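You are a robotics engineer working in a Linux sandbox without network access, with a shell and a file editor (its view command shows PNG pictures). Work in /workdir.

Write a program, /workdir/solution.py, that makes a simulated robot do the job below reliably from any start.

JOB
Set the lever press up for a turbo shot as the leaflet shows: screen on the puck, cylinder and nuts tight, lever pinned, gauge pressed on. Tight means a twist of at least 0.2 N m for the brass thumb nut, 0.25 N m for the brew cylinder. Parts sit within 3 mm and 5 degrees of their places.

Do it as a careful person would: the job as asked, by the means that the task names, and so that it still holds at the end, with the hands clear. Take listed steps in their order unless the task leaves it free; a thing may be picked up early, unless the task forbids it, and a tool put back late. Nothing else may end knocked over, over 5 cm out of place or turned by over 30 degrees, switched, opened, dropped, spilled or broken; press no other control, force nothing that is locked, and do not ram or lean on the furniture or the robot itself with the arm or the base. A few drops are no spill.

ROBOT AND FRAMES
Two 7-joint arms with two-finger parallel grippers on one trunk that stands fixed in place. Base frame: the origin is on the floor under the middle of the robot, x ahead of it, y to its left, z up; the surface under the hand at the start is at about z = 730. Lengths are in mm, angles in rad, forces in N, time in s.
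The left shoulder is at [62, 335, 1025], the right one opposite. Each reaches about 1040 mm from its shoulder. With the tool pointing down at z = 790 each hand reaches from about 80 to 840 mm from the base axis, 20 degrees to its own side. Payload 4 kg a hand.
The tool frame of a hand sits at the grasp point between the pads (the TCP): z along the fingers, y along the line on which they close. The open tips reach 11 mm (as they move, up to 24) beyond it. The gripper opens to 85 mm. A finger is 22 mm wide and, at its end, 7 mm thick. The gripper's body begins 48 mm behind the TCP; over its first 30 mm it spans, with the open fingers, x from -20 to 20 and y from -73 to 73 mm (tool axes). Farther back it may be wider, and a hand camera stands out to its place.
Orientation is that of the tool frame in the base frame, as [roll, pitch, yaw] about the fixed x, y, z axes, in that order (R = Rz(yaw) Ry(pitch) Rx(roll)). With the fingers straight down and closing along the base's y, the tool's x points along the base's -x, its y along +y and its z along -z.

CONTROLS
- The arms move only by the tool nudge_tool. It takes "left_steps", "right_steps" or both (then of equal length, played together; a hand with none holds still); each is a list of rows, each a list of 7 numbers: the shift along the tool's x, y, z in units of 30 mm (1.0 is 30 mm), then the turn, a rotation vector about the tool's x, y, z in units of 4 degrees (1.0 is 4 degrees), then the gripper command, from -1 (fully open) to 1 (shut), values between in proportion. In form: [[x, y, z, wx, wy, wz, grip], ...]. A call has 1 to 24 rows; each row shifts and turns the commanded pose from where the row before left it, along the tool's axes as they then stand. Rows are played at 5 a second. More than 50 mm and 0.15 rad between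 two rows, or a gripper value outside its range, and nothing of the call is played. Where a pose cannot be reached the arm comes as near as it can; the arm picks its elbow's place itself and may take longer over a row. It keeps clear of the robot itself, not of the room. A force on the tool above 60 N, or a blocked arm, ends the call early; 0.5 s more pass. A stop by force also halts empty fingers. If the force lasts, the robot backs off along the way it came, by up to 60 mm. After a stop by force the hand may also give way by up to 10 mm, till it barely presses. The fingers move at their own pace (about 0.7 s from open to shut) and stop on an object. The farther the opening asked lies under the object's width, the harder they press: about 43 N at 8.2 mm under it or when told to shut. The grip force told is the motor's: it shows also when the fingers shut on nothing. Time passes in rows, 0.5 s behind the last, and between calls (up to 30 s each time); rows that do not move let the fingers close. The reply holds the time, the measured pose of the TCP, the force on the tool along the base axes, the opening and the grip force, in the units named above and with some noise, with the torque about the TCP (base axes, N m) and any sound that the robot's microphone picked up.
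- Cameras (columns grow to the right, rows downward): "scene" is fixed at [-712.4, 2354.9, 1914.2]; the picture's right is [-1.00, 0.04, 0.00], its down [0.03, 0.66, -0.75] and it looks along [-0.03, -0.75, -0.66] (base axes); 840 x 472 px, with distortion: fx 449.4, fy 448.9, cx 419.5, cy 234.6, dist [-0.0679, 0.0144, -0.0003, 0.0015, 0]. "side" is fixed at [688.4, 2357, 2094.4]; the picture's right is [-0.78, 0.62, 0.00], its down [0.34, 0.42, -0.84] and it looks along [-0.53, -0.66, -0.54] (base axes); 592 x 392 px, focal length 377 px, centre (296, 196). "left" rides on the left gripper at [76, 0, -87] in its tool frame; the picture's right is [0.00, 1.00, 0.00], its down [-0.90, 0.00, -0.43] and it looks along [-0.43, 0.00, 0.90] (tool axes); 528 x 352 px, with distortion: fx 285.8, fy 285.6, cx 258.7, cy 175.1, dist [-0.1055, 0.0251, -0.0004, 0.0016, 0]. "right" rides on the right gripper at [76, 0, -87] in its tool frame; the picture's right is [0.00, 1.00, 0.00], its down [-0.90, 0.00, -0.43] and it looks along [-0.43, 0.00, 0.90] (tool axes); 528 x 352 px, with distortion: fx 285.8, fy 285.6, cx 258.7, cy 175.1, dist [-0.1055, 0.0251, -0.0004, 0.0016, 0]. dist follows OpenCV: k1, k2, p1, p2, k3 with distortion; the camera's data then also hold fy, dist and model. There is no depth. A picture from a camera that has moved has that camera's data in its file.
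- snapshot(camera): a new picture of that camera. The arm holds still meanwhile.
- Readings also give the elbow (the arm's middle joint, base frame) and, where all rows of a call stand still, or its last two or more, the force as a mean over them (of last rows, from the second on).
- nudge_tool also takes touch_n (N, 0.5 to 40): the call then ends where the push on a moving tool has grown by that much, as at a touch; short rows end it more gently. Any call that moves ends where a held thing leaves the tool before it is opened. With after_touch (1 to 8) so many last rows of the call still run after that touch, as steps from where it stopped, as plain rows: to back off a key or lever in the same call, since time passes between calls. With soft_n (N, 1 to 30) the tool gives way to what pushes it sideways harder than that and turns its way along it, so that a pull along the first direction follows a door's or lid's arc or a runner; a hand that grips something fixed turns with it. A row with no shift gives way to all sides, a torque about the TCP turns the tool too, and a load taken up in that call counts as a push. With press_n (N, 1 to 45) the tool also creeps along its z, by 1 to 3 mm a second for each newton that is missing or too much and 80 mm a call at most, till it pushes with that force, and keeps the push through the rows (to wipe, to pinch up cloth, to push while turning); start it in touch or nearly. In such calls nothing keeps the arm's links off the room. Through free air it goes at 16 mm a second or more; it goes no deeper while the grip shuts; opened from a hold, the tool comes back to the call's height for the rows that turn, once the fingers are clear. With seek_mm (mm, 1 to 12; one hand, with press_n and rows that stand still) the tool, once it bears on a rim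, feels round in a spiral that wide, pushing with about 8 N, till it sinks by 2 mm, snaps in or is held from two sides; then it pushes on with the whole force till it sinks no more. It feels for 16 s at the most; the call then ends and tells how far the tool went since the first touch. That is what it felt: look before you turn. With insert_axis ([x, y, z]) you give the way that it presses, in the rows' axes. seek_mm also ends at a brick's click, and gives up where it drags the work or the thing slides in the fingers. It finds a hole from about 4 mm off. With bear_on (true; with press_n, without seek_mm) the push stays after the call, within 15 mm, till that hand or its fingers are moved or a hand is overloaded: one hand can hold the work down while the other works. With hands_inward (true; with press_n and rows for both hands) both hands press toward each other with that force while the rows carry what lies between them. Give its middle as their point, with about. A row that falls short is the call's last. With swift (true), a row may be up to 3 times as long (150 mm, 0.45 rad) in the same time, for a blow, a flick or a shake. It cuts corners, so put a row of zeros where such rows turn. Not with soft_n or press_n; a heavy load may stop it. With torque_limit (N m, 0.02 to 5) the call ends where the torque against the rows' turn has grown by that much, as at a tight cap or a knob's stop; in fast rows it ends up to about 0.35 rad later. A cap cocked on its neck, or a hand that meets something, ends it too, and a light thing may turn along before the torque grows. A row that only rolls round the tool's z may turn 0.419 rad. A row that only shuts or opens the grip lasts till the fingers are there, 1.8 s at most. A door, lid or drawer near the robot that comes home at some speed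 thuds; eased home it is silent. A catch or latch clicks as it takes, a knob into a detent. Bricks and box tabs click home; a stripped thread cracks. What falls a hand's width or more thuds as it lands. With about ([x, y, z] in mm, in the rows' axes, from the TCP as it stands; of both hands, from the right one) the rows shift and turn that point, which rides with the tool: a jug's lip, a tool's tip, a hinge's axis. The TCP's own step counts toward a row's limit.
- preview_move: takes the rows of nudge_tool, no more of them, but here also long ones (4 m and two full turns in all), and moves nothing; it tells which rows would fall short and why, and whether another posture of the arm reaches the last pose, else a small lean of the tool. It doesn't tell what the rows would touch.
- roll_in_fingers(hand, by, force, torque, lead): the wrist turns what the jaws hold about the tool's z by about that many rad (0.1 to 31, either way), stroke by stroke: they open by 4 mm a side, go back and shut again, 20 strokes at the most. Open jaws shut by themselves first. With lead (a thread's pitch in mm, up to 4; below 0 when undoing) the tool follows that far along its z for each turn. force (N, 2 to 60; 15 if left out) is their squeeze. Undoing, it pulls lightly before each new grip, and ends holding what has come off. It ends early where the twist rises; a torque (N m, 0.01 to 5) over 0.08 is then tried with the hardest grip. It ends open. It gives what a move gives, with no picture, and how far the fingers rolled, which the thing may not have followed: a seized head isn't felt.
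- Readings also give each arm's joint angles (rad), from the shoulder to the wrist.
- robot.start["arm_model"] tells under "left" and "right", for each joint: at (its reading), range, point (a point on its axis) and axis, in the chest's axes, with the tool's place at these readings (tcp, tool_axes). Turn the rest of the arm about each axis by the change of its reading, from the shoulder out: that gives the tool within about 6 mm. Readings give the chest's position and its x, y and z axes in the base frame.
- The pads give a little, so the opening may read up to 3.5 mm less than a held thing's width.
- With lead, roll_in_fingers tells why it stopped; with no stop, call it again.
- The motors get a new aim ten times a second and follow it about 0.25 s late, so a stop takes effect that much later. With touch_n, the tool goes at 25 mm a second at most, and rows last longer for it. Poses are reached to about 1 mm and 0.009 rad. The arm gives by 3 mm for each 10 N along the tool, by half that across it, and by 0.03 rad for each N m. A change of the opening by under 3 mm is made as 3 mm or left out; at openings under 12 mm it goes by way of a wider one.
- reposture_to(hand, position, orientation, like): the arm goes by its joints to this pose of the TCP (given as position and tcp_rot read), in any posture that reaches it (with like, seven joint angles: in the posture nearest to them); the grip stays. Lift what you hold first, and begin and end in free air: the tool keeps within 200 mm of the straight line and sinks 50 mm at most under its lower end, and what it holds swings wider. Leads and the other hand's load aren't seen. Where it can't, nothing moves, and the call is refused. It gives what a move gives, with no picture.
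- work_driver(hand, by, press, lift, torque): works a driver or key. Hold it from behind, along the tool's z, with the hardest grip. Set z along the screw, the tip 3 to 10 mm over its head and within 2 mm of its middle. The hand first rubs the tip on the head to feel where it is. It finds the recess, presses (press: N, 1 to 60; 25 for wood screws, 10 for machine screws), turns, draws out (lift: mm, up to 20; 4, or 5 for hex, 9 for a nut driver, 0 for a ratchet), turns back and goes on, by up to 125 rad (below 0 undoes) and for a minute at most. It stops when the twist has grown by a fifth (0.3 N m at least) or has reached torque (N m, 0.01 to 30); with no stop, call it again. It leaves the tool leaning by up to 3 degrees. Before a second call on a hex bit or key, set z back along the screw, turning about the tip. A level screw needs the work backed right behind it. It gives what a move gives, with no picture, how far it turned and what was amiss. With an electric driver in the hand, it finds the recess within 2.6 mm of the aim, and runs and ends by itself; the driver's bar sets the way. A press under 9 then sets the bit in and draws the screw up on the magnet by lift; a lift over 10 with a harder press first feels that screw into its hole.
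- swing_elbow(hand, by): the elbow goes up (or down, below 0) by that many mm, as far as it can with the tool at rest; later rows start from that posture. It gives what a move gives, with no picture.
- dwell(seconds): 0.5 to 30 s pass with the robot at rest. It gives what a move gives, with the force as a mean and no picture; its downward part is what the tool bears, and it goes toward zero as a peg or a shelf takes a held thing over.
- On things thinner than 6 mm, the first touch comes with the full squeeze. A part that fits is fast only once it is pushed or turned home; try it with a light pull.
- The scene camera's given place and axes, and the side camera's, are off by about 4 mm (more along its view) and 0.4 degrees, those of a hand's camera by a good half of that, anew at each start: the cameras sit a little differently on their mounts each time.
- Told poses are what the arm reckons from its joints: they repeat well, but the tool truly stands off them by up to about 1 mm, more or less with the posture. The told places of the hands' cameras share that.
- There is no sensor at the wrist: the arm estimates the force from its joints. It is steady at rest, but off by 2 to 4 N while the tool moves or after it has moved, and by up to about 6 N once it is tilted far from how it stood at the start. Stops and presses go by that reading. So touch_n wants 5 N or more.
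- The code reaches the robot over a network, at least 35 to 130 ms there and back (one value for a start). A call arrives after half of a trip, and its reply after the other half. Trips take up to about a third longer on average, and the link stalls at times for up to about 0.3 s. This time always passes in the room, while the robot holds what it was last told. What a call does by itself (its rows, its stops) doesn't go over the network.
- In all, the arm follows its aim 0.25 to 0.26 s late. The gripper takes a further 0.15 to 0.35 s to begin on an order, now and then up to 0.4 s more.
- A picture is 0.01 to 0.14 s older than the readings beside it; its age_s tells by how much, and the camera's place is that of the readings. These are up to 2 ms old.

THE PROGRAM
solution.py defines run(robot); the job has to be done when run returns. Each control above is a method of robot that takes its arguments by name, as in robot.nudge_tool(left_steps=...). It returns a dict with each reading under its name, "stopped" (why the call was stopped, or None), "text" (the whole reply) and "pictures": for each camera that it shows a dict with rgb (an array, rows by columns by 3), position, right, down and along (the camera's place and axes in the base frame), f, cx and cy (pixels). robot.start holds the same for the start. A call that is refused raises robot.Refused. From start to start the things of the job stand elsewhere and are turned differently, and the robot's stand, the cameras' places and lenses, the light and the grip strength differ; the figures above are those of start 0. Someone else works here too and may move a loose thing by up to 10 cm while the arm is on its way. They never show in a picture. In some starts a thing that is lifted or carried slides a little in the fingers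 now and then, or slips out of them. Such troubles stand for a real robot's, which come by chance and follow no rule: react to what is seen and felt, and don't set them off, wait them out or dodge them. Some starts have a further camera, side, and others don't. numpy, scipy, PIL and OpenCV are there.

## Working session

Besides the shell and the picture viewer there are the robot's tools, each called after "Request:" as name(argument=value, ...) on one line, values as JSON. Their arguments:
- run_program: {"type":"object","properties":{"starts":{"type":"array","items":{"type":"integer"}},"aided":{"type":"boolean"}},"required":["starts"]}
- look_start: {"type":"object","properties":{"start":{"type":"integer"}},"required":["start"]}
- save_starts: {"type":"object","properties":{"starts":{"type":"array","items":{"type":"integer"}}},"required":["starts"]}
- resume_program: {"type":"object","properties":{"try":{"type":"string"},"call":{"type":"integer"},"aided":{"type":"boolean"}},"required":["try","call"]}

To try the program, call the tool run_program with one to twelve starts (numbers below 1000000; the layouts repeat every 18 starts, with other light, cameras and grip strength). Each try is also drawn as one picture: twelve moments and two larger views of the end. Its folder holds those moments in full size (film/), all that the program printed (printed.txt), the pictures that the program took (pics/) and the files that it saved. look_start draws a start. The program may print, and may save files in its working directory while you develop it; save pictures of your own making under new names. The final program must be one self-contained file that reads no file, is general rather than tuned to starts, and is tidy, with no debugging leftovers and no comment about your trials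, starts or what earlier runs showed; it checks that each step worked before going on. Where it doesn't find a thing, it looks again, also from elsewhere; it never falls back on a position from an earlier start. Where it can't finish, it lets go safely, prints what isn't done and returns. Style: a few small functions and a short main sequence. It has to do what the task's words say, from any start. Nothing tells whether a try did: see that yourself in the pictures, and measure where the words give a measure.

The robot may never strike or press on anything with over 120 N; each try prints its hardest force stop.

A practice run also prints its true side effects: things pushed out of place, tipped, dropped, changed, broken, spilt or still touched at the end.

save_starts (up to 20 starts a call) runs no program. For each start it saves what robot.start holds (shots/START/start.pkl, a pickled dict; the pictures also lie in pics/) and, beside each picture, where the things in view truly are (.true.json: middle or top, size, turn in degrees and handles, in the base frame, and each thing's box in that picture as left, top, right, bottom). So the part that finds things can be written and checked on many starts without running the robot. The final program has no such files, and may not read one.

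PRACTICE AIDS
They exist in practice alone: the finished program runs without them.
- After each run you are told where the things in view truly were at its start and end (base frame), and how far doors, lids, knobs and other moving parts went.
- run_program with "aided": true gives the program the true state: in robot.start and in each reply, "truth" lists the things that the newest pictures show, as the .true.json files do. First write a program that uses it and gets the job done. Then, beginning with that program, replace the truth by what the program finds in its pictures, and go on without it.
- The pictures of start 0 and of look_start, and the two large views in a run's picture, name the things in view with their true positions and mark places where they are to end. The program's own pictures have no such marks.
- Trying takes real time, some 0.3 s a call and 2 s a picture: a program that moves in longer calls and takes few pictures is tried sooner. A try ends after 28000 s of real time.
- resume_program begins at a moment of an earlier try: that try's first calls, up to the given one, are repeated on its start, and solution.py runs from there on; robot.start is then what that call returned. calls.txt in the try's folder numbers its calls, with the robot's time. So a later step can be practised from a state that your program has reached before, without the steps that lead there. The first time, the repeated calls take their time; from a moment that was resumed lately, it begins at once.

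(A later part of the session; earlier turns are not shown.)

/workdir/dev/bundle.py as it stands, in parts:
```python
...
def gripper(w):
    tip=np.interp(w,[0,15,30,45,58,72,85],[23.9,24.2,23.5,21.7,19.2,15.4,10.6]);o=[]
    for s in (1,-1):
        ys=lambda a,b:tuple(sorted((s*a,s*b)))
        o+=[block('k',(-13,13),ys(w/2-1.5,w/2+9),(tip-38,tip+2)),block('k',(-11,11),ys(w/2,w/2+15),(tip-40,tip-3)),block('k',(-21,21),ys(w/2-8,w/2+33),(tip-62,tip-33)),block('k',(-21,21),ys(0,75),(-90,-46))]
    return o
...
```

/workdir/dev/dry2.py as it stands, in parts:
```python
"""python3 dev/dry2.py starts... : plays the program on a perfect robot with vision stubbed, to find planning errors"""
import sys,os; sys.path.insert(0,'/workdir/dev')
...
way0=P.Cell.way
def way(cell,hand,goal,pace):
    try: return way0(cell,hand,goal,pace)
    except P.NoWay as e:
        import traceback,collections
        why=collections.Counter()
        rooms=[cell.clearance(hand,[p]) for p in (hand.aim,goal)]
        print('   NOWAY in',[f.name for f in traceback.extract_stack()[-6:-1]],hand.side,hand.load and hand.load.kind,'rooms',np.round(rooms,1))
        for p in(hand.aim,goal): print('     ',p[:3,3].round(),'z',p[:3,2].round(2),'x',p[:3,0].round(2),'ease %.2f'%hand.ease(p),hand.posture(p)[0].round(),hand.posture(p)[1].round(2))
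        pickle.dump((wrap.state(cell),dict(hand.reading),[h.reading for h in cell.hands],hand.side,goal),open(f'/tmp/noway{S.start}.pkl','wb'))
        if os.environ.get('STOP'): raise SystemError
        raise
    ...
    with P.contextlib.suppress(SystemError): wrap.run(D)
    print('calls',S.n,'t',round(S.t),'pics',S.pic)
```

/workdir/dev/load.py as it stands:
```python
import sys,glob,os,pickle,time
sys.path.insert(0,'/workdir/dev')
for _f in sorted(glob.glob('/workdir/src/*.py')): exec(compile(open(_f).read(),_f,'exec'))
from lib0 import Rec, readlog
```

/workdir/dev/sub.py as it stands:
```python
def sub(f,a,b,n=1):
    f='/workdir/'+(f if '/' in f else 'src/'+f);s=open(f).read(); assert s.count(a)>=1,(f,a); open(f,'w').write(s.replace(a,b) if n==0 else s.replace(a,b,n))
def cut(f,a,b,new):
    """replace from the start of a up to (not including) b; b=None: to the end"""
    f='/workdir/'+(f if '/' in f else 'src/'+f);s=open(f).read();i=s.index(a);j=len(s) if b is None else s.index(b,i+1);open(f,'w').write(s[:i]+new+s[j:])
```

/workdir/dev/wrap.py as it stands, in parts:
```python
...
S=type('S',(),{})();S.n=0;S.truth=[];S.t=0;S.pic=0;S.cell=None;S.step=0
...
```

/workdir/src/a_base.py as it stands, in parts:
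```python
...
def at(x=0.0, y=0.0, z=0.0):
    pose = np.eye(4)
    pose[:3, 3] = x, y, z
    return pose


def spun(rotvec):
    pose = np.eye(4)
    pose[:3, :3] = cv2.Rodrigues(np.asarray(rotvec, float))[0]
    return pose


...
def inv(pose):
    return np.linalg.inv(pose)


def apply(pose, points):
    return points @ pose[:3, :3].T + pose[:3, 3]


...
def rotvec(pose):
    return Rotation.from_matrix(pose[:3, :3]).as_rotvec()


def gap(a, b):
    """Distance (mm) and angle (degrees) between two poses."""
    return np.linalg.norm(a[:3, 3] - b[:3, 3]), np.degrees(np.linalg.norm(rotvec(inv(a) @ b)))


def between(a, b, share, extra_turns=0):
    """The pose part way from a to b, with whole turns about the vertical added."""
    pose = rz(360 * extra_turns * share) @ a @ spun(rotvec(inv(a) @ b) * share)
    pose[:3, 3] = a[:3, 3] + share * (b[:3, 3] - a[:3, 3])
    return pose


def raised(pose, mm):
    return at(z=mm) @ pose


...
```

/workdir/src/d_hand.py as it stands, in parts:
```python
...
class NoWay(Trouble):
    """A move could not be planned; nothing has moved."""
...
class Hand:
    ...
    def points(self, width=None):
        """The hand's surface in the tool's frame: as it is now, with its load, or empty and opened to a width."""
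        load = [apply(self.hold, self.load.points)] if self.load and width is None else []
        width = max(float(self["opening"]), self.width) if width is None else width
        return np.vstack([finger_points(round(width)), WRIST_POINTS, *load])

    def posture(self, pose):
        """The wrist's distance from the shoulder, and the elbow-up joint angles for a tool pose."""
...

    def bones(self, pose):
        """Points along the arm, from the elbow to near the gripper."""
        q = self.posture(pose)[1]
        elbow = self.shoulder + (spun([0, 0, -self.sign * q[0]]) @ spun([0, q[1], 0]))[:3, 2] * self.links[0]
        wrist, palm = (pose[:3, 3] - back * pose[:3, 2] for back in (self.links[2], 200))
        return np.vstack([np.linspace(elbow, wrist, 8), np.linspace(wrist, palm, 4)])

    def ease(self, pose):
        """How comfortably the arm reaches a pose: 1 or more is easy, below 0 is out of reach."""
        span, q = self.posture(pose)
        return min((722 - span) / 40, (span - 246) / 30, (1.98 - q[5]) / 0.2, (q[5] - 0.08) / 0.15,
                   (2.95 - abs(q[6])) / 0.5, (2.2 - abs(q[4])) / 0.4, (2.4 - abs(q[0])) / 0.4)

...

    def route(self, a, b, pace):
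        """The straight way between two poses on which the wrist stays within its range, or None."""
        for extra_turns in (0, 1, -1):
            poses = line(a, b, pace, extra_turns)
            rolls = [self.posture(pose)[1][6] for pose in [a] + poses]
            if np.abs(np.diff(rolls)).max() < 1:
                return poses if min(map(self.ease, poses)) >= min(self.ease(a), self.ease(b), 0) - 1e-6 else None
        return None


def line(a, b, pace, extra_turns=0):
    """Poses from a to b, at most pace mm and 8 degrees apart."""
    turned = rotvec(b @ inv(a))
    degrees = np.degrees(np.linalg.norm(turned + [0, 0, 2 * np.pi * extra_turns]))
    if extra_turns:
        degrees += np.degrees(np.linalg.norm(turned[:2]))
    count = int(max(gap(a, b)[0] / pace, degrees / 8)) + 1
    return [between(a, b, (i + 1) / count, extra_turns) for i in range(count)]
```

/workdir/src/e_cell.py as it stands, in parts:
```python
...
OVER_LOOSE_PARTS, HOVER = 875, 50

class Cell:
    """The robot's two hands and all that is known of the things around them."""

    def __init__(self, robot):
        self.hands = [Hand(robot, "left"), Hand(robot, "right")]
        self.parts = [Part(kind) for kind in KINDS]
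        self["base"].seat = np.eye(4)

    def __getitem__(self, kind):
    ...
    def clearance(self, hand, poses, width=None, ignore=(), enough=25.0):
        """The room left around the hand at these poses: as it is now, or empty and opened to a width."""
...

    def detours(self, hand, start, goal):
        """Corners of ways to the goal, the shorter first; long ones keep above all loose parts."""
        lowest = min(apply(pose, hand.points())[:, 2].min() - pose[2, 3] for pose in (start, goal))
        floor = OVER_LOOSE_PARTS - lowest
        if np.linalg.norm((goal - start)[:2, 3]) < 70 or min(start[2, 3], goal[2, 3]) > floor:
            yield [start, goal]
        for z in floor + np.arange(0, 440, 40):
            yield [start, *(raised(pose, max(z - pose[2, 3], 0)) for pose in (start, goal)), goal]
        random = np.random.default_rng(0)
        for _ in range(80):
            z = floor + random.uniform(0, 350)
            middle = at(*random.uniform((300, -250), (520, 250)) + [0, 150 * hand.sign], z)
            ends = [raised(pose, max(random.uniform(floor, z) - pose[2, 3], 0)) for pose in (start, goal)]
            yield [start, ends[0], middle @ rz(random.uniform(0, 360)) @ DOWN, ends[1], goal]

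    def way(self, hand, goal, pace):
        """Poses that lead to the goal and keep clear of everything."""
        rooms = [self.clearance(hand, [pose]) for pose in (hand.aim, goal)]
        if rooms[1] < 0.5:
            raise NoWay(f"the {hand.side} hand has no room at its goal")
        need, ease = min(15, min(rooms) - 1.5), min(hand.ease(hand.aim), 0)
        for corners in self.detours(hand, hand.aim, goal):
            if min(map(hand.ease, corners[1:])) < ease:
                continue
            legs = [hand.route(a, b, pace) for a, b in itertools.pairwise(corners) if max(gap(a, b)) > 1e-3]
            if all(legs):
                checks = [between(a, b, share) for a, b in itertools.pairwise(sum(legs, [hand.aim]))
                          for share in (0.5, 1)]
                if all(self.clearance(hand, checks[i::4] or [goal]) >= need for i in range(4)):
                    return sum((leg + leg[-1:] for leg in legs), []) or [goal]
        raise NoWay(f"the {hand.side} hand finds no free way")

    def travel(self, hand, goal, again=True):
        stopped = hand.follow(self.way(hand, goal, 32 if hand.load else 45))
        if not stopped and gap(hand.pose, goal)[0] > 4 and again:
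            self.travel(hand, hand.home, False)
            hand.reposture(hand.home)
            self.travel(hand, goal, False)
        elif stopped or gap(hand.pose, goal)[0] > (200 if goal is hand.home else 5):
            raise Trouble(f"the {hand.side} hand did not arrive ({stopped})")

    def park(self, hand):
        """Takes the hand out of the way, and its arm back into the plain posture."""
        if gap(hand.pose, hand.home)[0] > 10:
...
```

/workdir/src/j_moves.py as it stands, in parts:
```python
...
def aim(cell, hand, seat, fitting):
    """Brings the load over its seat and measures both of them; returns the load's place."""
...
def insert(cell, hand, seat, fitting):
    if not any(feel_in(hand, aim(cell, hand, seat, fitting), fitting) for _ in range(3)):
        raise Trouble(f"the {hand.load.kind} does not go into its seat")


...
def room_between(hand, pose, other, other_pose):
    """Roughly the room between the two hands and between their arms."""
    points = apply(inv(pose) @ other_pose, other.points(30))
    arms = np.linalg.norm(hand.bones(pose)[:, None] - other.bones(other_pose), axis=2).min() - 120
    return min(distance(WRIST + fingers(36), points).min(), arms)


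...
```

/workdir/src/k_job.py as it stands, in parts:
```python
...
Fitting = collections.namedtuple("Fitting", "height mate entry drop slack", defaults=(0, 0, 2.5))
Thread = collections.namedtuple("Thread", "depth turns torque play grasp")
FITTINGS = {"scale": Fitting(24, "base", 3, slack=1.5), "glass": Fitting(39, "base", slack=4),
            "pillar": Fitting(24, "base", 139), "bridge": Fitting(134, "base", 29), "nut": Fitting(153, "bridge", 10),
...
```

```bash
cd /workdir; python3 - <<'E'
import sys; sys.path.insert(0,'dev')
from sub import *
cut('d_hand.py','    def bones(self, pose):','    def ease(','''    def joints(self, q):
        """The frames of the elbow, the wrist and the tool at these joint angles."""
        upper, fore, last = self.links
        elbow = at(*self.shoulder) @ spun([0, 0, -self.sign * q[0]]) @ spun([0, q[1], 0]) @ at(z=upper)
        wrist = elbow @ spun([0, q[3], 0]) @ at(z=fore) @ spun([0, 0, self.sign * q[4]]) @ spun([0, q[5], 0])
        return elbow, wrist, wrist @ spun([0, 0, self.sign * q[6] + np.pi]) @ at(z=last)

    def bones(self, pose):
        """Points along the arm, from the shoulder to near the gripper."""
        elbow, wrist, tool = self.joints(self.posture(pose)[1])
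        corners = self.shoulder, elbow[:3, 3], wrist[:3, 3], (tool @ at(z=-200))[:3, 3]
        return np.vstack([np.linspace(a, b, 7) for a, b in itertools.pairwise(corners)])

''')
cut('d_hand.py','    def route(self, a, b, pace):',None,'''    def route(self, a, b, pace):
        """Poses from a to b: on the straight line if the arm can follow that, or else as its joints swing."""
        poses = line(a, b, pace)
        angles = np.array([self.posture(pose)[1] for pose in [a] + poses])
        if (np.abs(np.diff(angles, axis=0)).max() < 0.5
                and min(map(self.ease, poses)) >= min(self.ease(a), self.ease(b), 0.3) - 0.02):
            return poses
        for count in itertools.count(len(poses), 2):
            poses = [a] + [self.joints(q)[2] for q in np.linspace(angles[0], angles[-1], count + 1)[1:-1]] + [b]
            if all(len(line(*pair, pace)) == 1 for pair in itertools.pairwise(poses)):
                return poses[1:]


def line(a, b, pace):
    """Poses from a to b, at most pace mm and 8 degrees apart."""
    count = int(max(np.divide(gap(a, b), (pace, 8)))) + 1
    return [between(a, b, (i + 1) / count) for i in range(count)]
''')
cut('a_base.py','def between(','def raised','''def between(a, b, share):
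    pose = a @ spun(rotvec(inv(a) @ b) * share)
    pose[:3, 3] = a[:3, 3] + share * (b[:3, 3] - a[:3, 3])
    return pose


''')
cut('e_cell.py','    def detours(','    def travel(','''    def way(self, hand, goal, pace):
        """Poses that lead to the goal, keep clear of everything, and stay above all loose parts in between."""
        ends, own = (hand.aim, goal), hand.points()
        rooms = np.array([self.clearance(hand, [end]) for end in ends])
        lows = np.array([apply(end, own)[:, 2].min() for end in ends])
        other = self.other(hand).bones(self.other(hand).pose)
        apart = min(140, *(nearest(hand.bones(end), other) - 10 for end in ends))
        if rooms[1] < 0.5:
            raise NoWay(f"the {hand.side} hand has no room at its goal")

        def safe(pose):
            away = (pose - ends)[:, :3, 3]
            floor = min(OVER_LOOSE_PARTS, *(lows - 10 + 2 * np.maximum(np.hypot(away[:, 0], away[:, 1]) - 50, 0)))
            need = min(15, *(rooms - 1.5 + np.linalg.norm(away, axis=1) / 30))
            return (apply(pose, own)[:, 2].min() > floor - 1 and nearest(hand.bones(pose), other) > apart
                    and self.clearance(hand, [pose], enough=max(need, 1)) >= need)

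        def free(a, b):
            poses = hand.route(a, b, pace / 2)
            return all(safe(pose) for first in (2, 0, 1, 3) for pose in poses[first::4])

        heights = [OVER_LOOSE_PARTS + max(end[2, 3] - low for end, low in zip(ends, lows)) + mm for mm in range(0, 400, 40)]
        corners = find_corners(ends, heights, lambda pose: hand.ease(pose) > min(0.1, *map(hand.ease, ends)), free)
        if corners is None:
            raise NoWay(f"the {hand.side} hand finds no free way")
        return [pose for a, b in itertools.pairwise(corners) for pose in hand.route(a, b, pace) + [b]]

''')
sub('e_cell.py','class Cell:','''def nearest(points, others):
    return np.linalg.norm(points[:, None] - others, axis=2).min()


def find_corners(ends, heights, reachable, free):
    """Corners of a free way between two poses: direct, over one of these heights, or by random steps from both."""
    if free(*ends):
        return ends
    random, trees = np.random.default_rng(0), [[[end]] for end in ends]
    for count in range(1200):
        own, others = trees[count % 2], trees[1 - count % 2]
        if count < 2 * len(heights):
            path = own[0]
            corner = raised(path[0], max(heights[count // 2] - path[0][2, 3], 0))
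        else:
            path, size = own[random.integers(len(own))], random.uniform(0.2, 1.5)
            corner = at(*size * random.normal((0, 0, 50), 50)) @ path[-1] @ spun(size * random.normal(0, (0.15, 0.15, 0.4)))
        if reachable(corner) and free(path[-1], corner):
            own.append(path + [corner])
            for other in sorted(others, key=lambda other: sum(gap(other[-1], corner)) - other[-1][2, 3])[:2]:
                if free(corner, other[-1]):
                    return shortened((own[-1] + other[::-1])[::-1 if count % 2 else 1], free)
    return None


def shortened(corners, free):
    """The same way without the corners that it can do without."""
    if len(corners) <= 2:
        return corners
    furthest = next((i for i in range(len(corners) - 1, 1, -1) if free(corners[0], corners[i])), 1)
    return corners[:1] + shortened(corners[furthest:], free)


class Cell:''')
sub('j_moves.py',"    arms = np.linalg.norm(hand.bones(pose)[:, None] - other.bones(other_pose), axis=2).min() - 120\n","    arms = nearest(hand.bones(pose), other.bones(other_pose)) - 120\n")
s=open('dev/dry2.py').read()
s=s.replace("    try: return way0(cell,hand,goal,pace)\n","    t=P.time.process_time()\n    try:\n        r=way0(cell,hand,goal,pace);t=P.time.process_time()-t;S.wt=getattr(S,'wt',0)+t\n        if t>1.5 or len(r)>70: print('   way %.1fs %d rows'%(t,len(r)),hand.aim[:3,3].round(),goal[:3,3].round())\n        return r\n")
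s=s.replace("'pics',S.pic)","'pics',S.pic,'way cpu %.0f'%S.wt);S.wt=0")
open('dev/dry2.py','w').write(s)
E
STOP=1 bash dev/par.sh dev/dry2.py 1 5 7 10 11 12 15 16 71 0 | grep -v "^.* plan " | cut -c1-200
```

```text
#### start 1
223  448 hinge lever right [130.  -0.  17.] 1.0 pin cost 0.0 lean 60 room 100 cpu 2.2
241  493 view True el 40
   way 3.1s 43 rows [408.  43. 993.] [403.  75. 988.]
calls 267 t 557 pics 78 way cpu 15
#### start 5
124  249 set down nut [451. 126. 746.]
236  466 hinge lever right [130.  -0.  17.] 1.0 pin cost 0.7 lean 15 room 45 cpu 2.2
249  497 set down pin [372.  35. 747.]
268  544 view True el 40
calls 291 t 590 pics 84 way cpu 10
#### start 7
225  452 hinge lever right [130.  -0.  17.] 1.0 pin cost 0.7 lean 15 room 45 cpu 1.8
238  481 set down pin [379.  99. 746.]
255  524 view True el 40
calls 278 t 569 pics 81 way cpu 8
#### start 10
224  454 hinge lever left [125.  -0.  16.] 1.0 pin cost 0.7 lean 45 room 64 cpu 1.9
244  506 view True el 30
calls 268 t 556 pics 78 way cpu 9
#### start 11
124  251 set down nut [411. 185. 746.]
236  474 hinge lever right [100.  -0.  17.] 0.9 pin cost 0.7 lean 30 room 56 cpu 1.6
254  518 view True el 40
calls 278 t 567 pics 81 way cpu 12
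#### start 12
 90  191 set down nut [408. 211. 744.]
234  473 hinge lever right [100.  -0.  17.] 0.9 pin cost 0.7 lean 30 room 56 cpu 2.1
252  519 view True el 40
   way 1.6s 29 rows [400.  67. 995.] [396.  94. 996.]
calls 276 t 569 pics 80 way cpu 13
#### start 15
229  461 hinge lever left [100.  -0.  17.] 0.9 pin cost 0.0 lean 30 room 56 cpu 2.7
241  486 set down lever [ 452. -226.  751.]
254  516 set down pin [410. 134. 748.]
275  574 view True el 40
calls 298 t 617 pics 84 way cpu 14
#### start 16
Trouble: the pillar is nowhere to be seen.
Trouble: the pillar is nowhere to be seen.
Trouble: the pillar is nowhere to be seen.
Trouble: the pillar is nowhere to be seen.
Trouble: the pillar is nowhere to be seen.
Trouble: the pillar is nowhere to be seen.
Not done: right pillar, bridge, left nut, left nut tight, right nut, right nut tight, portafilter, basket, screen, cylinder, cylinder tight, piston, lever and pin, gauge
calls 140 t 273 pics 96 way cpu 4
#### start 71
222  435 hinge lever right [100.  -0.  17.] 0.9 pin cost 0.7 lean 30 room 56 cpu 2.2
234  464 set down pin [405.  88. 746.]
253  510 view True el 40
calls 276 t 555 pics 81 way cpu 9
#### start 0
224  446 hinge lever left [100.  -0.  17.] 0.9 pin cost 0.0 lean 15 room 41 cpu 1.6
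244  497 view False el 65
calls 270 t 553 pics 77 way cpu 10
```

```bash
cd /workdir; cat dev/t_search.py; cat dev/data.py; free -m; ls runs | tail -30
```

```text
import sys; sys.path.insert(0,'/workdir/dev')
from close import *
cv2.setNumThreads(1)
def report(P,A):
    line=''
    for p in P:
        k=p.kind;line+=' %s %s'%(k[:4],'/'.join('%d'%(100*m) for m in getattr(p,'merit',[])))
        if p.pose is None: line+=' NONE';continue
        T=[x for x in A if NAMES.get(x['name'])==k]
        if T:
            c=apply(p.pose,np.array(CENTRE[k],float))
            x=min(T,key=lambda x:np.linalg.norm(x['centre']-c));A.remove(x);e=c-x['centre']-[1,0,-1];dy=(heading(p.pose)-x['yaw']+180)%360-180 if k not in AXES else 0
            tl=tilt(p.pose);tt=x['tilt']
            if k in('lever','nut','pillar'): tl,tt=min(tl,180-tl),min(tt,180-tt)
            if np.abs(e).max()>3 or abs(dy)>3 or (abs(tl-tt)>4 and k!='pin'): line+=' !!%s yaw%.0f tilt %.0f/%.0f'%(e.round(),dy,tl,tt)
        elif k in('board','leaflet'): line+=' (%d %d %d)'%(*p.pose[:2,3],heading(p.pose))
    return line
if __name__=='__main__':
  for s in map(int,sys.argv[1:]):
    H,V=getviews(SURVEYS[s]);calibrate(H,V);A=[x for x in alltruth(s,V) if x['name'] in NAMES];shots.cache_clear()
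    sc=Scan(V,(170,-640),(880,640));t=time.time()
    P=[Part(k) for k in 'board base bridge cylinder basket scale portafilter lever pillar pillar screen piston gauge nut nut pin glass leaflet'.split()]
    find(sc,P,P)
    print(s,'%.0fs'%(time.time()-t),report(P,A),flush=True);pickle.dump([(p.kind,p.pose) for p in P],open(f'/tmp/found{s}.pkl','wb'))
import sys; sys.path.insert(0,'/workdir/dev')
from load import *
import json
SURVEYS={int(d.split('start')[1]):d for d in glob.glob('/workdir/runs/02[89]_*')+glob.glob('/workdir/runs/030_*')}
SURVEYS=dict(sorted(SURVEYS.items()))
def toolpose(r,h):
    T=at(*r[h+'_position']); T[:3,:3]=Rotation.from_euler('xyz',r[h+'_tcp_rot']).as_matrix(); return T
@functools.cache
def shots(run):
    """(index, side, picture, last reading, truth)"""
    out=[]
    for i,(n,k,r) in enumerate(readlog(run)):
        if n=='snapshot':
            if k['camera'] in('left','right'): out.append((i,k['camera'],r['pictures'][k['camera']],last,r.get('truth')))
        elif 'left_position' in r: last=r
    return out
def tile(ims,cols):
    h=max(i.shape[0] for i in ims);w=max(i.shape[1] for i in ims)
    W=np.zeros((h*((len(ims)+cols-1)//cols),w*cols,3),np.uint8)
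    for i,im in enumerate(ims): W[i//cols*h:i//cols*h+im.shape[0],i%cols*w:i%cols*w+im.shape[1]]=im
    return W
from aid import NAMES,CENTRE,truth_pose
class FH:
    """stand-in hand for stored pictures"""
    def __init__(s,side): s.side=side; s.mount=MOUNT.copy(); s.load=None
    def __getitem__(s,n): return np.array(s.reading[s.side+'_'+n])
    @property
    def pose(s): return toolpose(s.reading,s.side)
def getviews(run,hands=None):
    H=hands or {h:FH(h) for h in('left','right')};V=[]
    for i,h,p,r,t in shots(run):
        H[h].reading=r;v=View(H[h],p);v.name=str(i);v.truth=t;v.reading=r
        C=at(*p['position']);C[:3,:3]=np.array([p['right'],p['down'],p['along']]).T;u,_,vt=np.linalg.svd(C[:3,:3]);C[:3,:3]=u@vt;v.told=C
        V.append(v)
    return H,V
def truths(V):
    T={}
    for v in V:
        for x in v.truth:
            if x['name'] in NAMES: T[(x['name'],tuple(x['centre']))]=x
    return list(T.values())
def draw(v,parts,things=(),size=380,box=None,gamma=1):
    pts,n=v.outline(parts,[*parts,*things]) if parts else (np.zeros((0,3)),0)
    if not len(pts) and box is None: return np.zeros((size,size,3),np.uint8)
    uv=v.project(pts)
    lo,hi=(uv.min(0)-8,uv.max(0)+8) if box is None else (np.array(box[:2]),np.array(box[2:]))
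    sc=size/(hi-lo).max();c=(lo+hi)/2;wh=(size,size) if box is None else tuple(((hi-lo)*sc).astype(int))
    A=np.array([[sc,0,wh[0]/2-sc*c[0]],[0,sc,wh[1]/2-sc*c[1]]])
    im=cv2.warpAffine((255*(v.picture['rgb'][:,:,::-1]/255.)**gamma).astype(np.uint8),A,wh,flags=cv2.INTER_CUBIC)
    for p in uv: cv2.circle(im,tuple(int(a*16) for a in A@[*p,1]),12,(0,255,0),-1,cv2.LINE_AA,4)
    cv2.putText(im,v.name,(3,14),0,.5,(0,255,255),1)
    return im

def calibrate(H,V):
    import copy
    for h in H:
        vs=[copy.copy(v) for v in V if v.hand.side==h]
        if not vs: continue
        H[h].mount=MOUNT
        for v in vs: v.tool=np.eye(4);v.gripper=[]
        p=Part('pads',np.eye(4));fit([p],vs,MOUNT,[1.2,1.2,2.6,.13,.13,.13]);H[h].mount=inv(p.pose)@MOUNT
def alltruth(s,V=()):
    T={}
    for f in glob.glob(f'/workdir/shots/{s}/pics/*.true.json'):
        for x in json.load(open(f))['things']: T[(x['name'],tuple(x['centre']))]=x
    for v in V:
        for x in v.truth or []:
            if not any(k[0]==x['name'] and np.abs(np.array(k[1])-x['centre']).max()<4 for k in T): T[(x['name'],tuple(x['centre']))]=x
    return list(T.values())
def ortho(v,T,xs,ys,z,sc):
    X,Y=np.meshgrid(np.arange(*xs,1/sc),np.arange(ys[1],ys[0],-1/sc));P=apply(T,np.dstack([X,Y,0*X+z]));uv=v.project(P)
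    ok=v.shows(P.reshape(-1,3),[]).reshape(X.shape);return sample(v.picture['rgb'][:,:,::-1].copy(),uv),ok,np.linalg.norm(P-v.camera[:3,3],axis=2)
               total        used        free      shared  buff/cache   available
Mem:            3984         346        3586          13         272        3638
Swap:              0           0           0
019_start71
020_start71
021_start71
022_start71
023_start71
024_start71
025_start71
026_start71
027_start71
028_start0
028_start1
028_start2
028_start4
029_start10
029_start11
029_start12
029_start13
029_start14
029_start15
029_start3
029_start5
029_start6
029_start7
029_start8
029_start9
030_start16
030_start71
031_start71
032_start71
033_start71
```

```bash
cd /workdir; df -h . | tail -1; du -sh runs; python3 - <<'E'
import sys; sys.path.insert(0,'dev')
from sub import *
sub('k_job.py','Fitting(24, "base", 3, slack=1.5)','Fitting(24, "base", 3, slack=0)')
E
nohup bash -c 'for i in $(seq 1 200); do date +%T; free -m | sed -n 2p; ps -eo rss,cmd --sort=-rss | head -3 | cut -c1-90; sleep 20; done' > /tmp/mem.log 2>&1 &
```

```text
/dev/vda        252G  2.7G   79G   4% /
821M	runs
```

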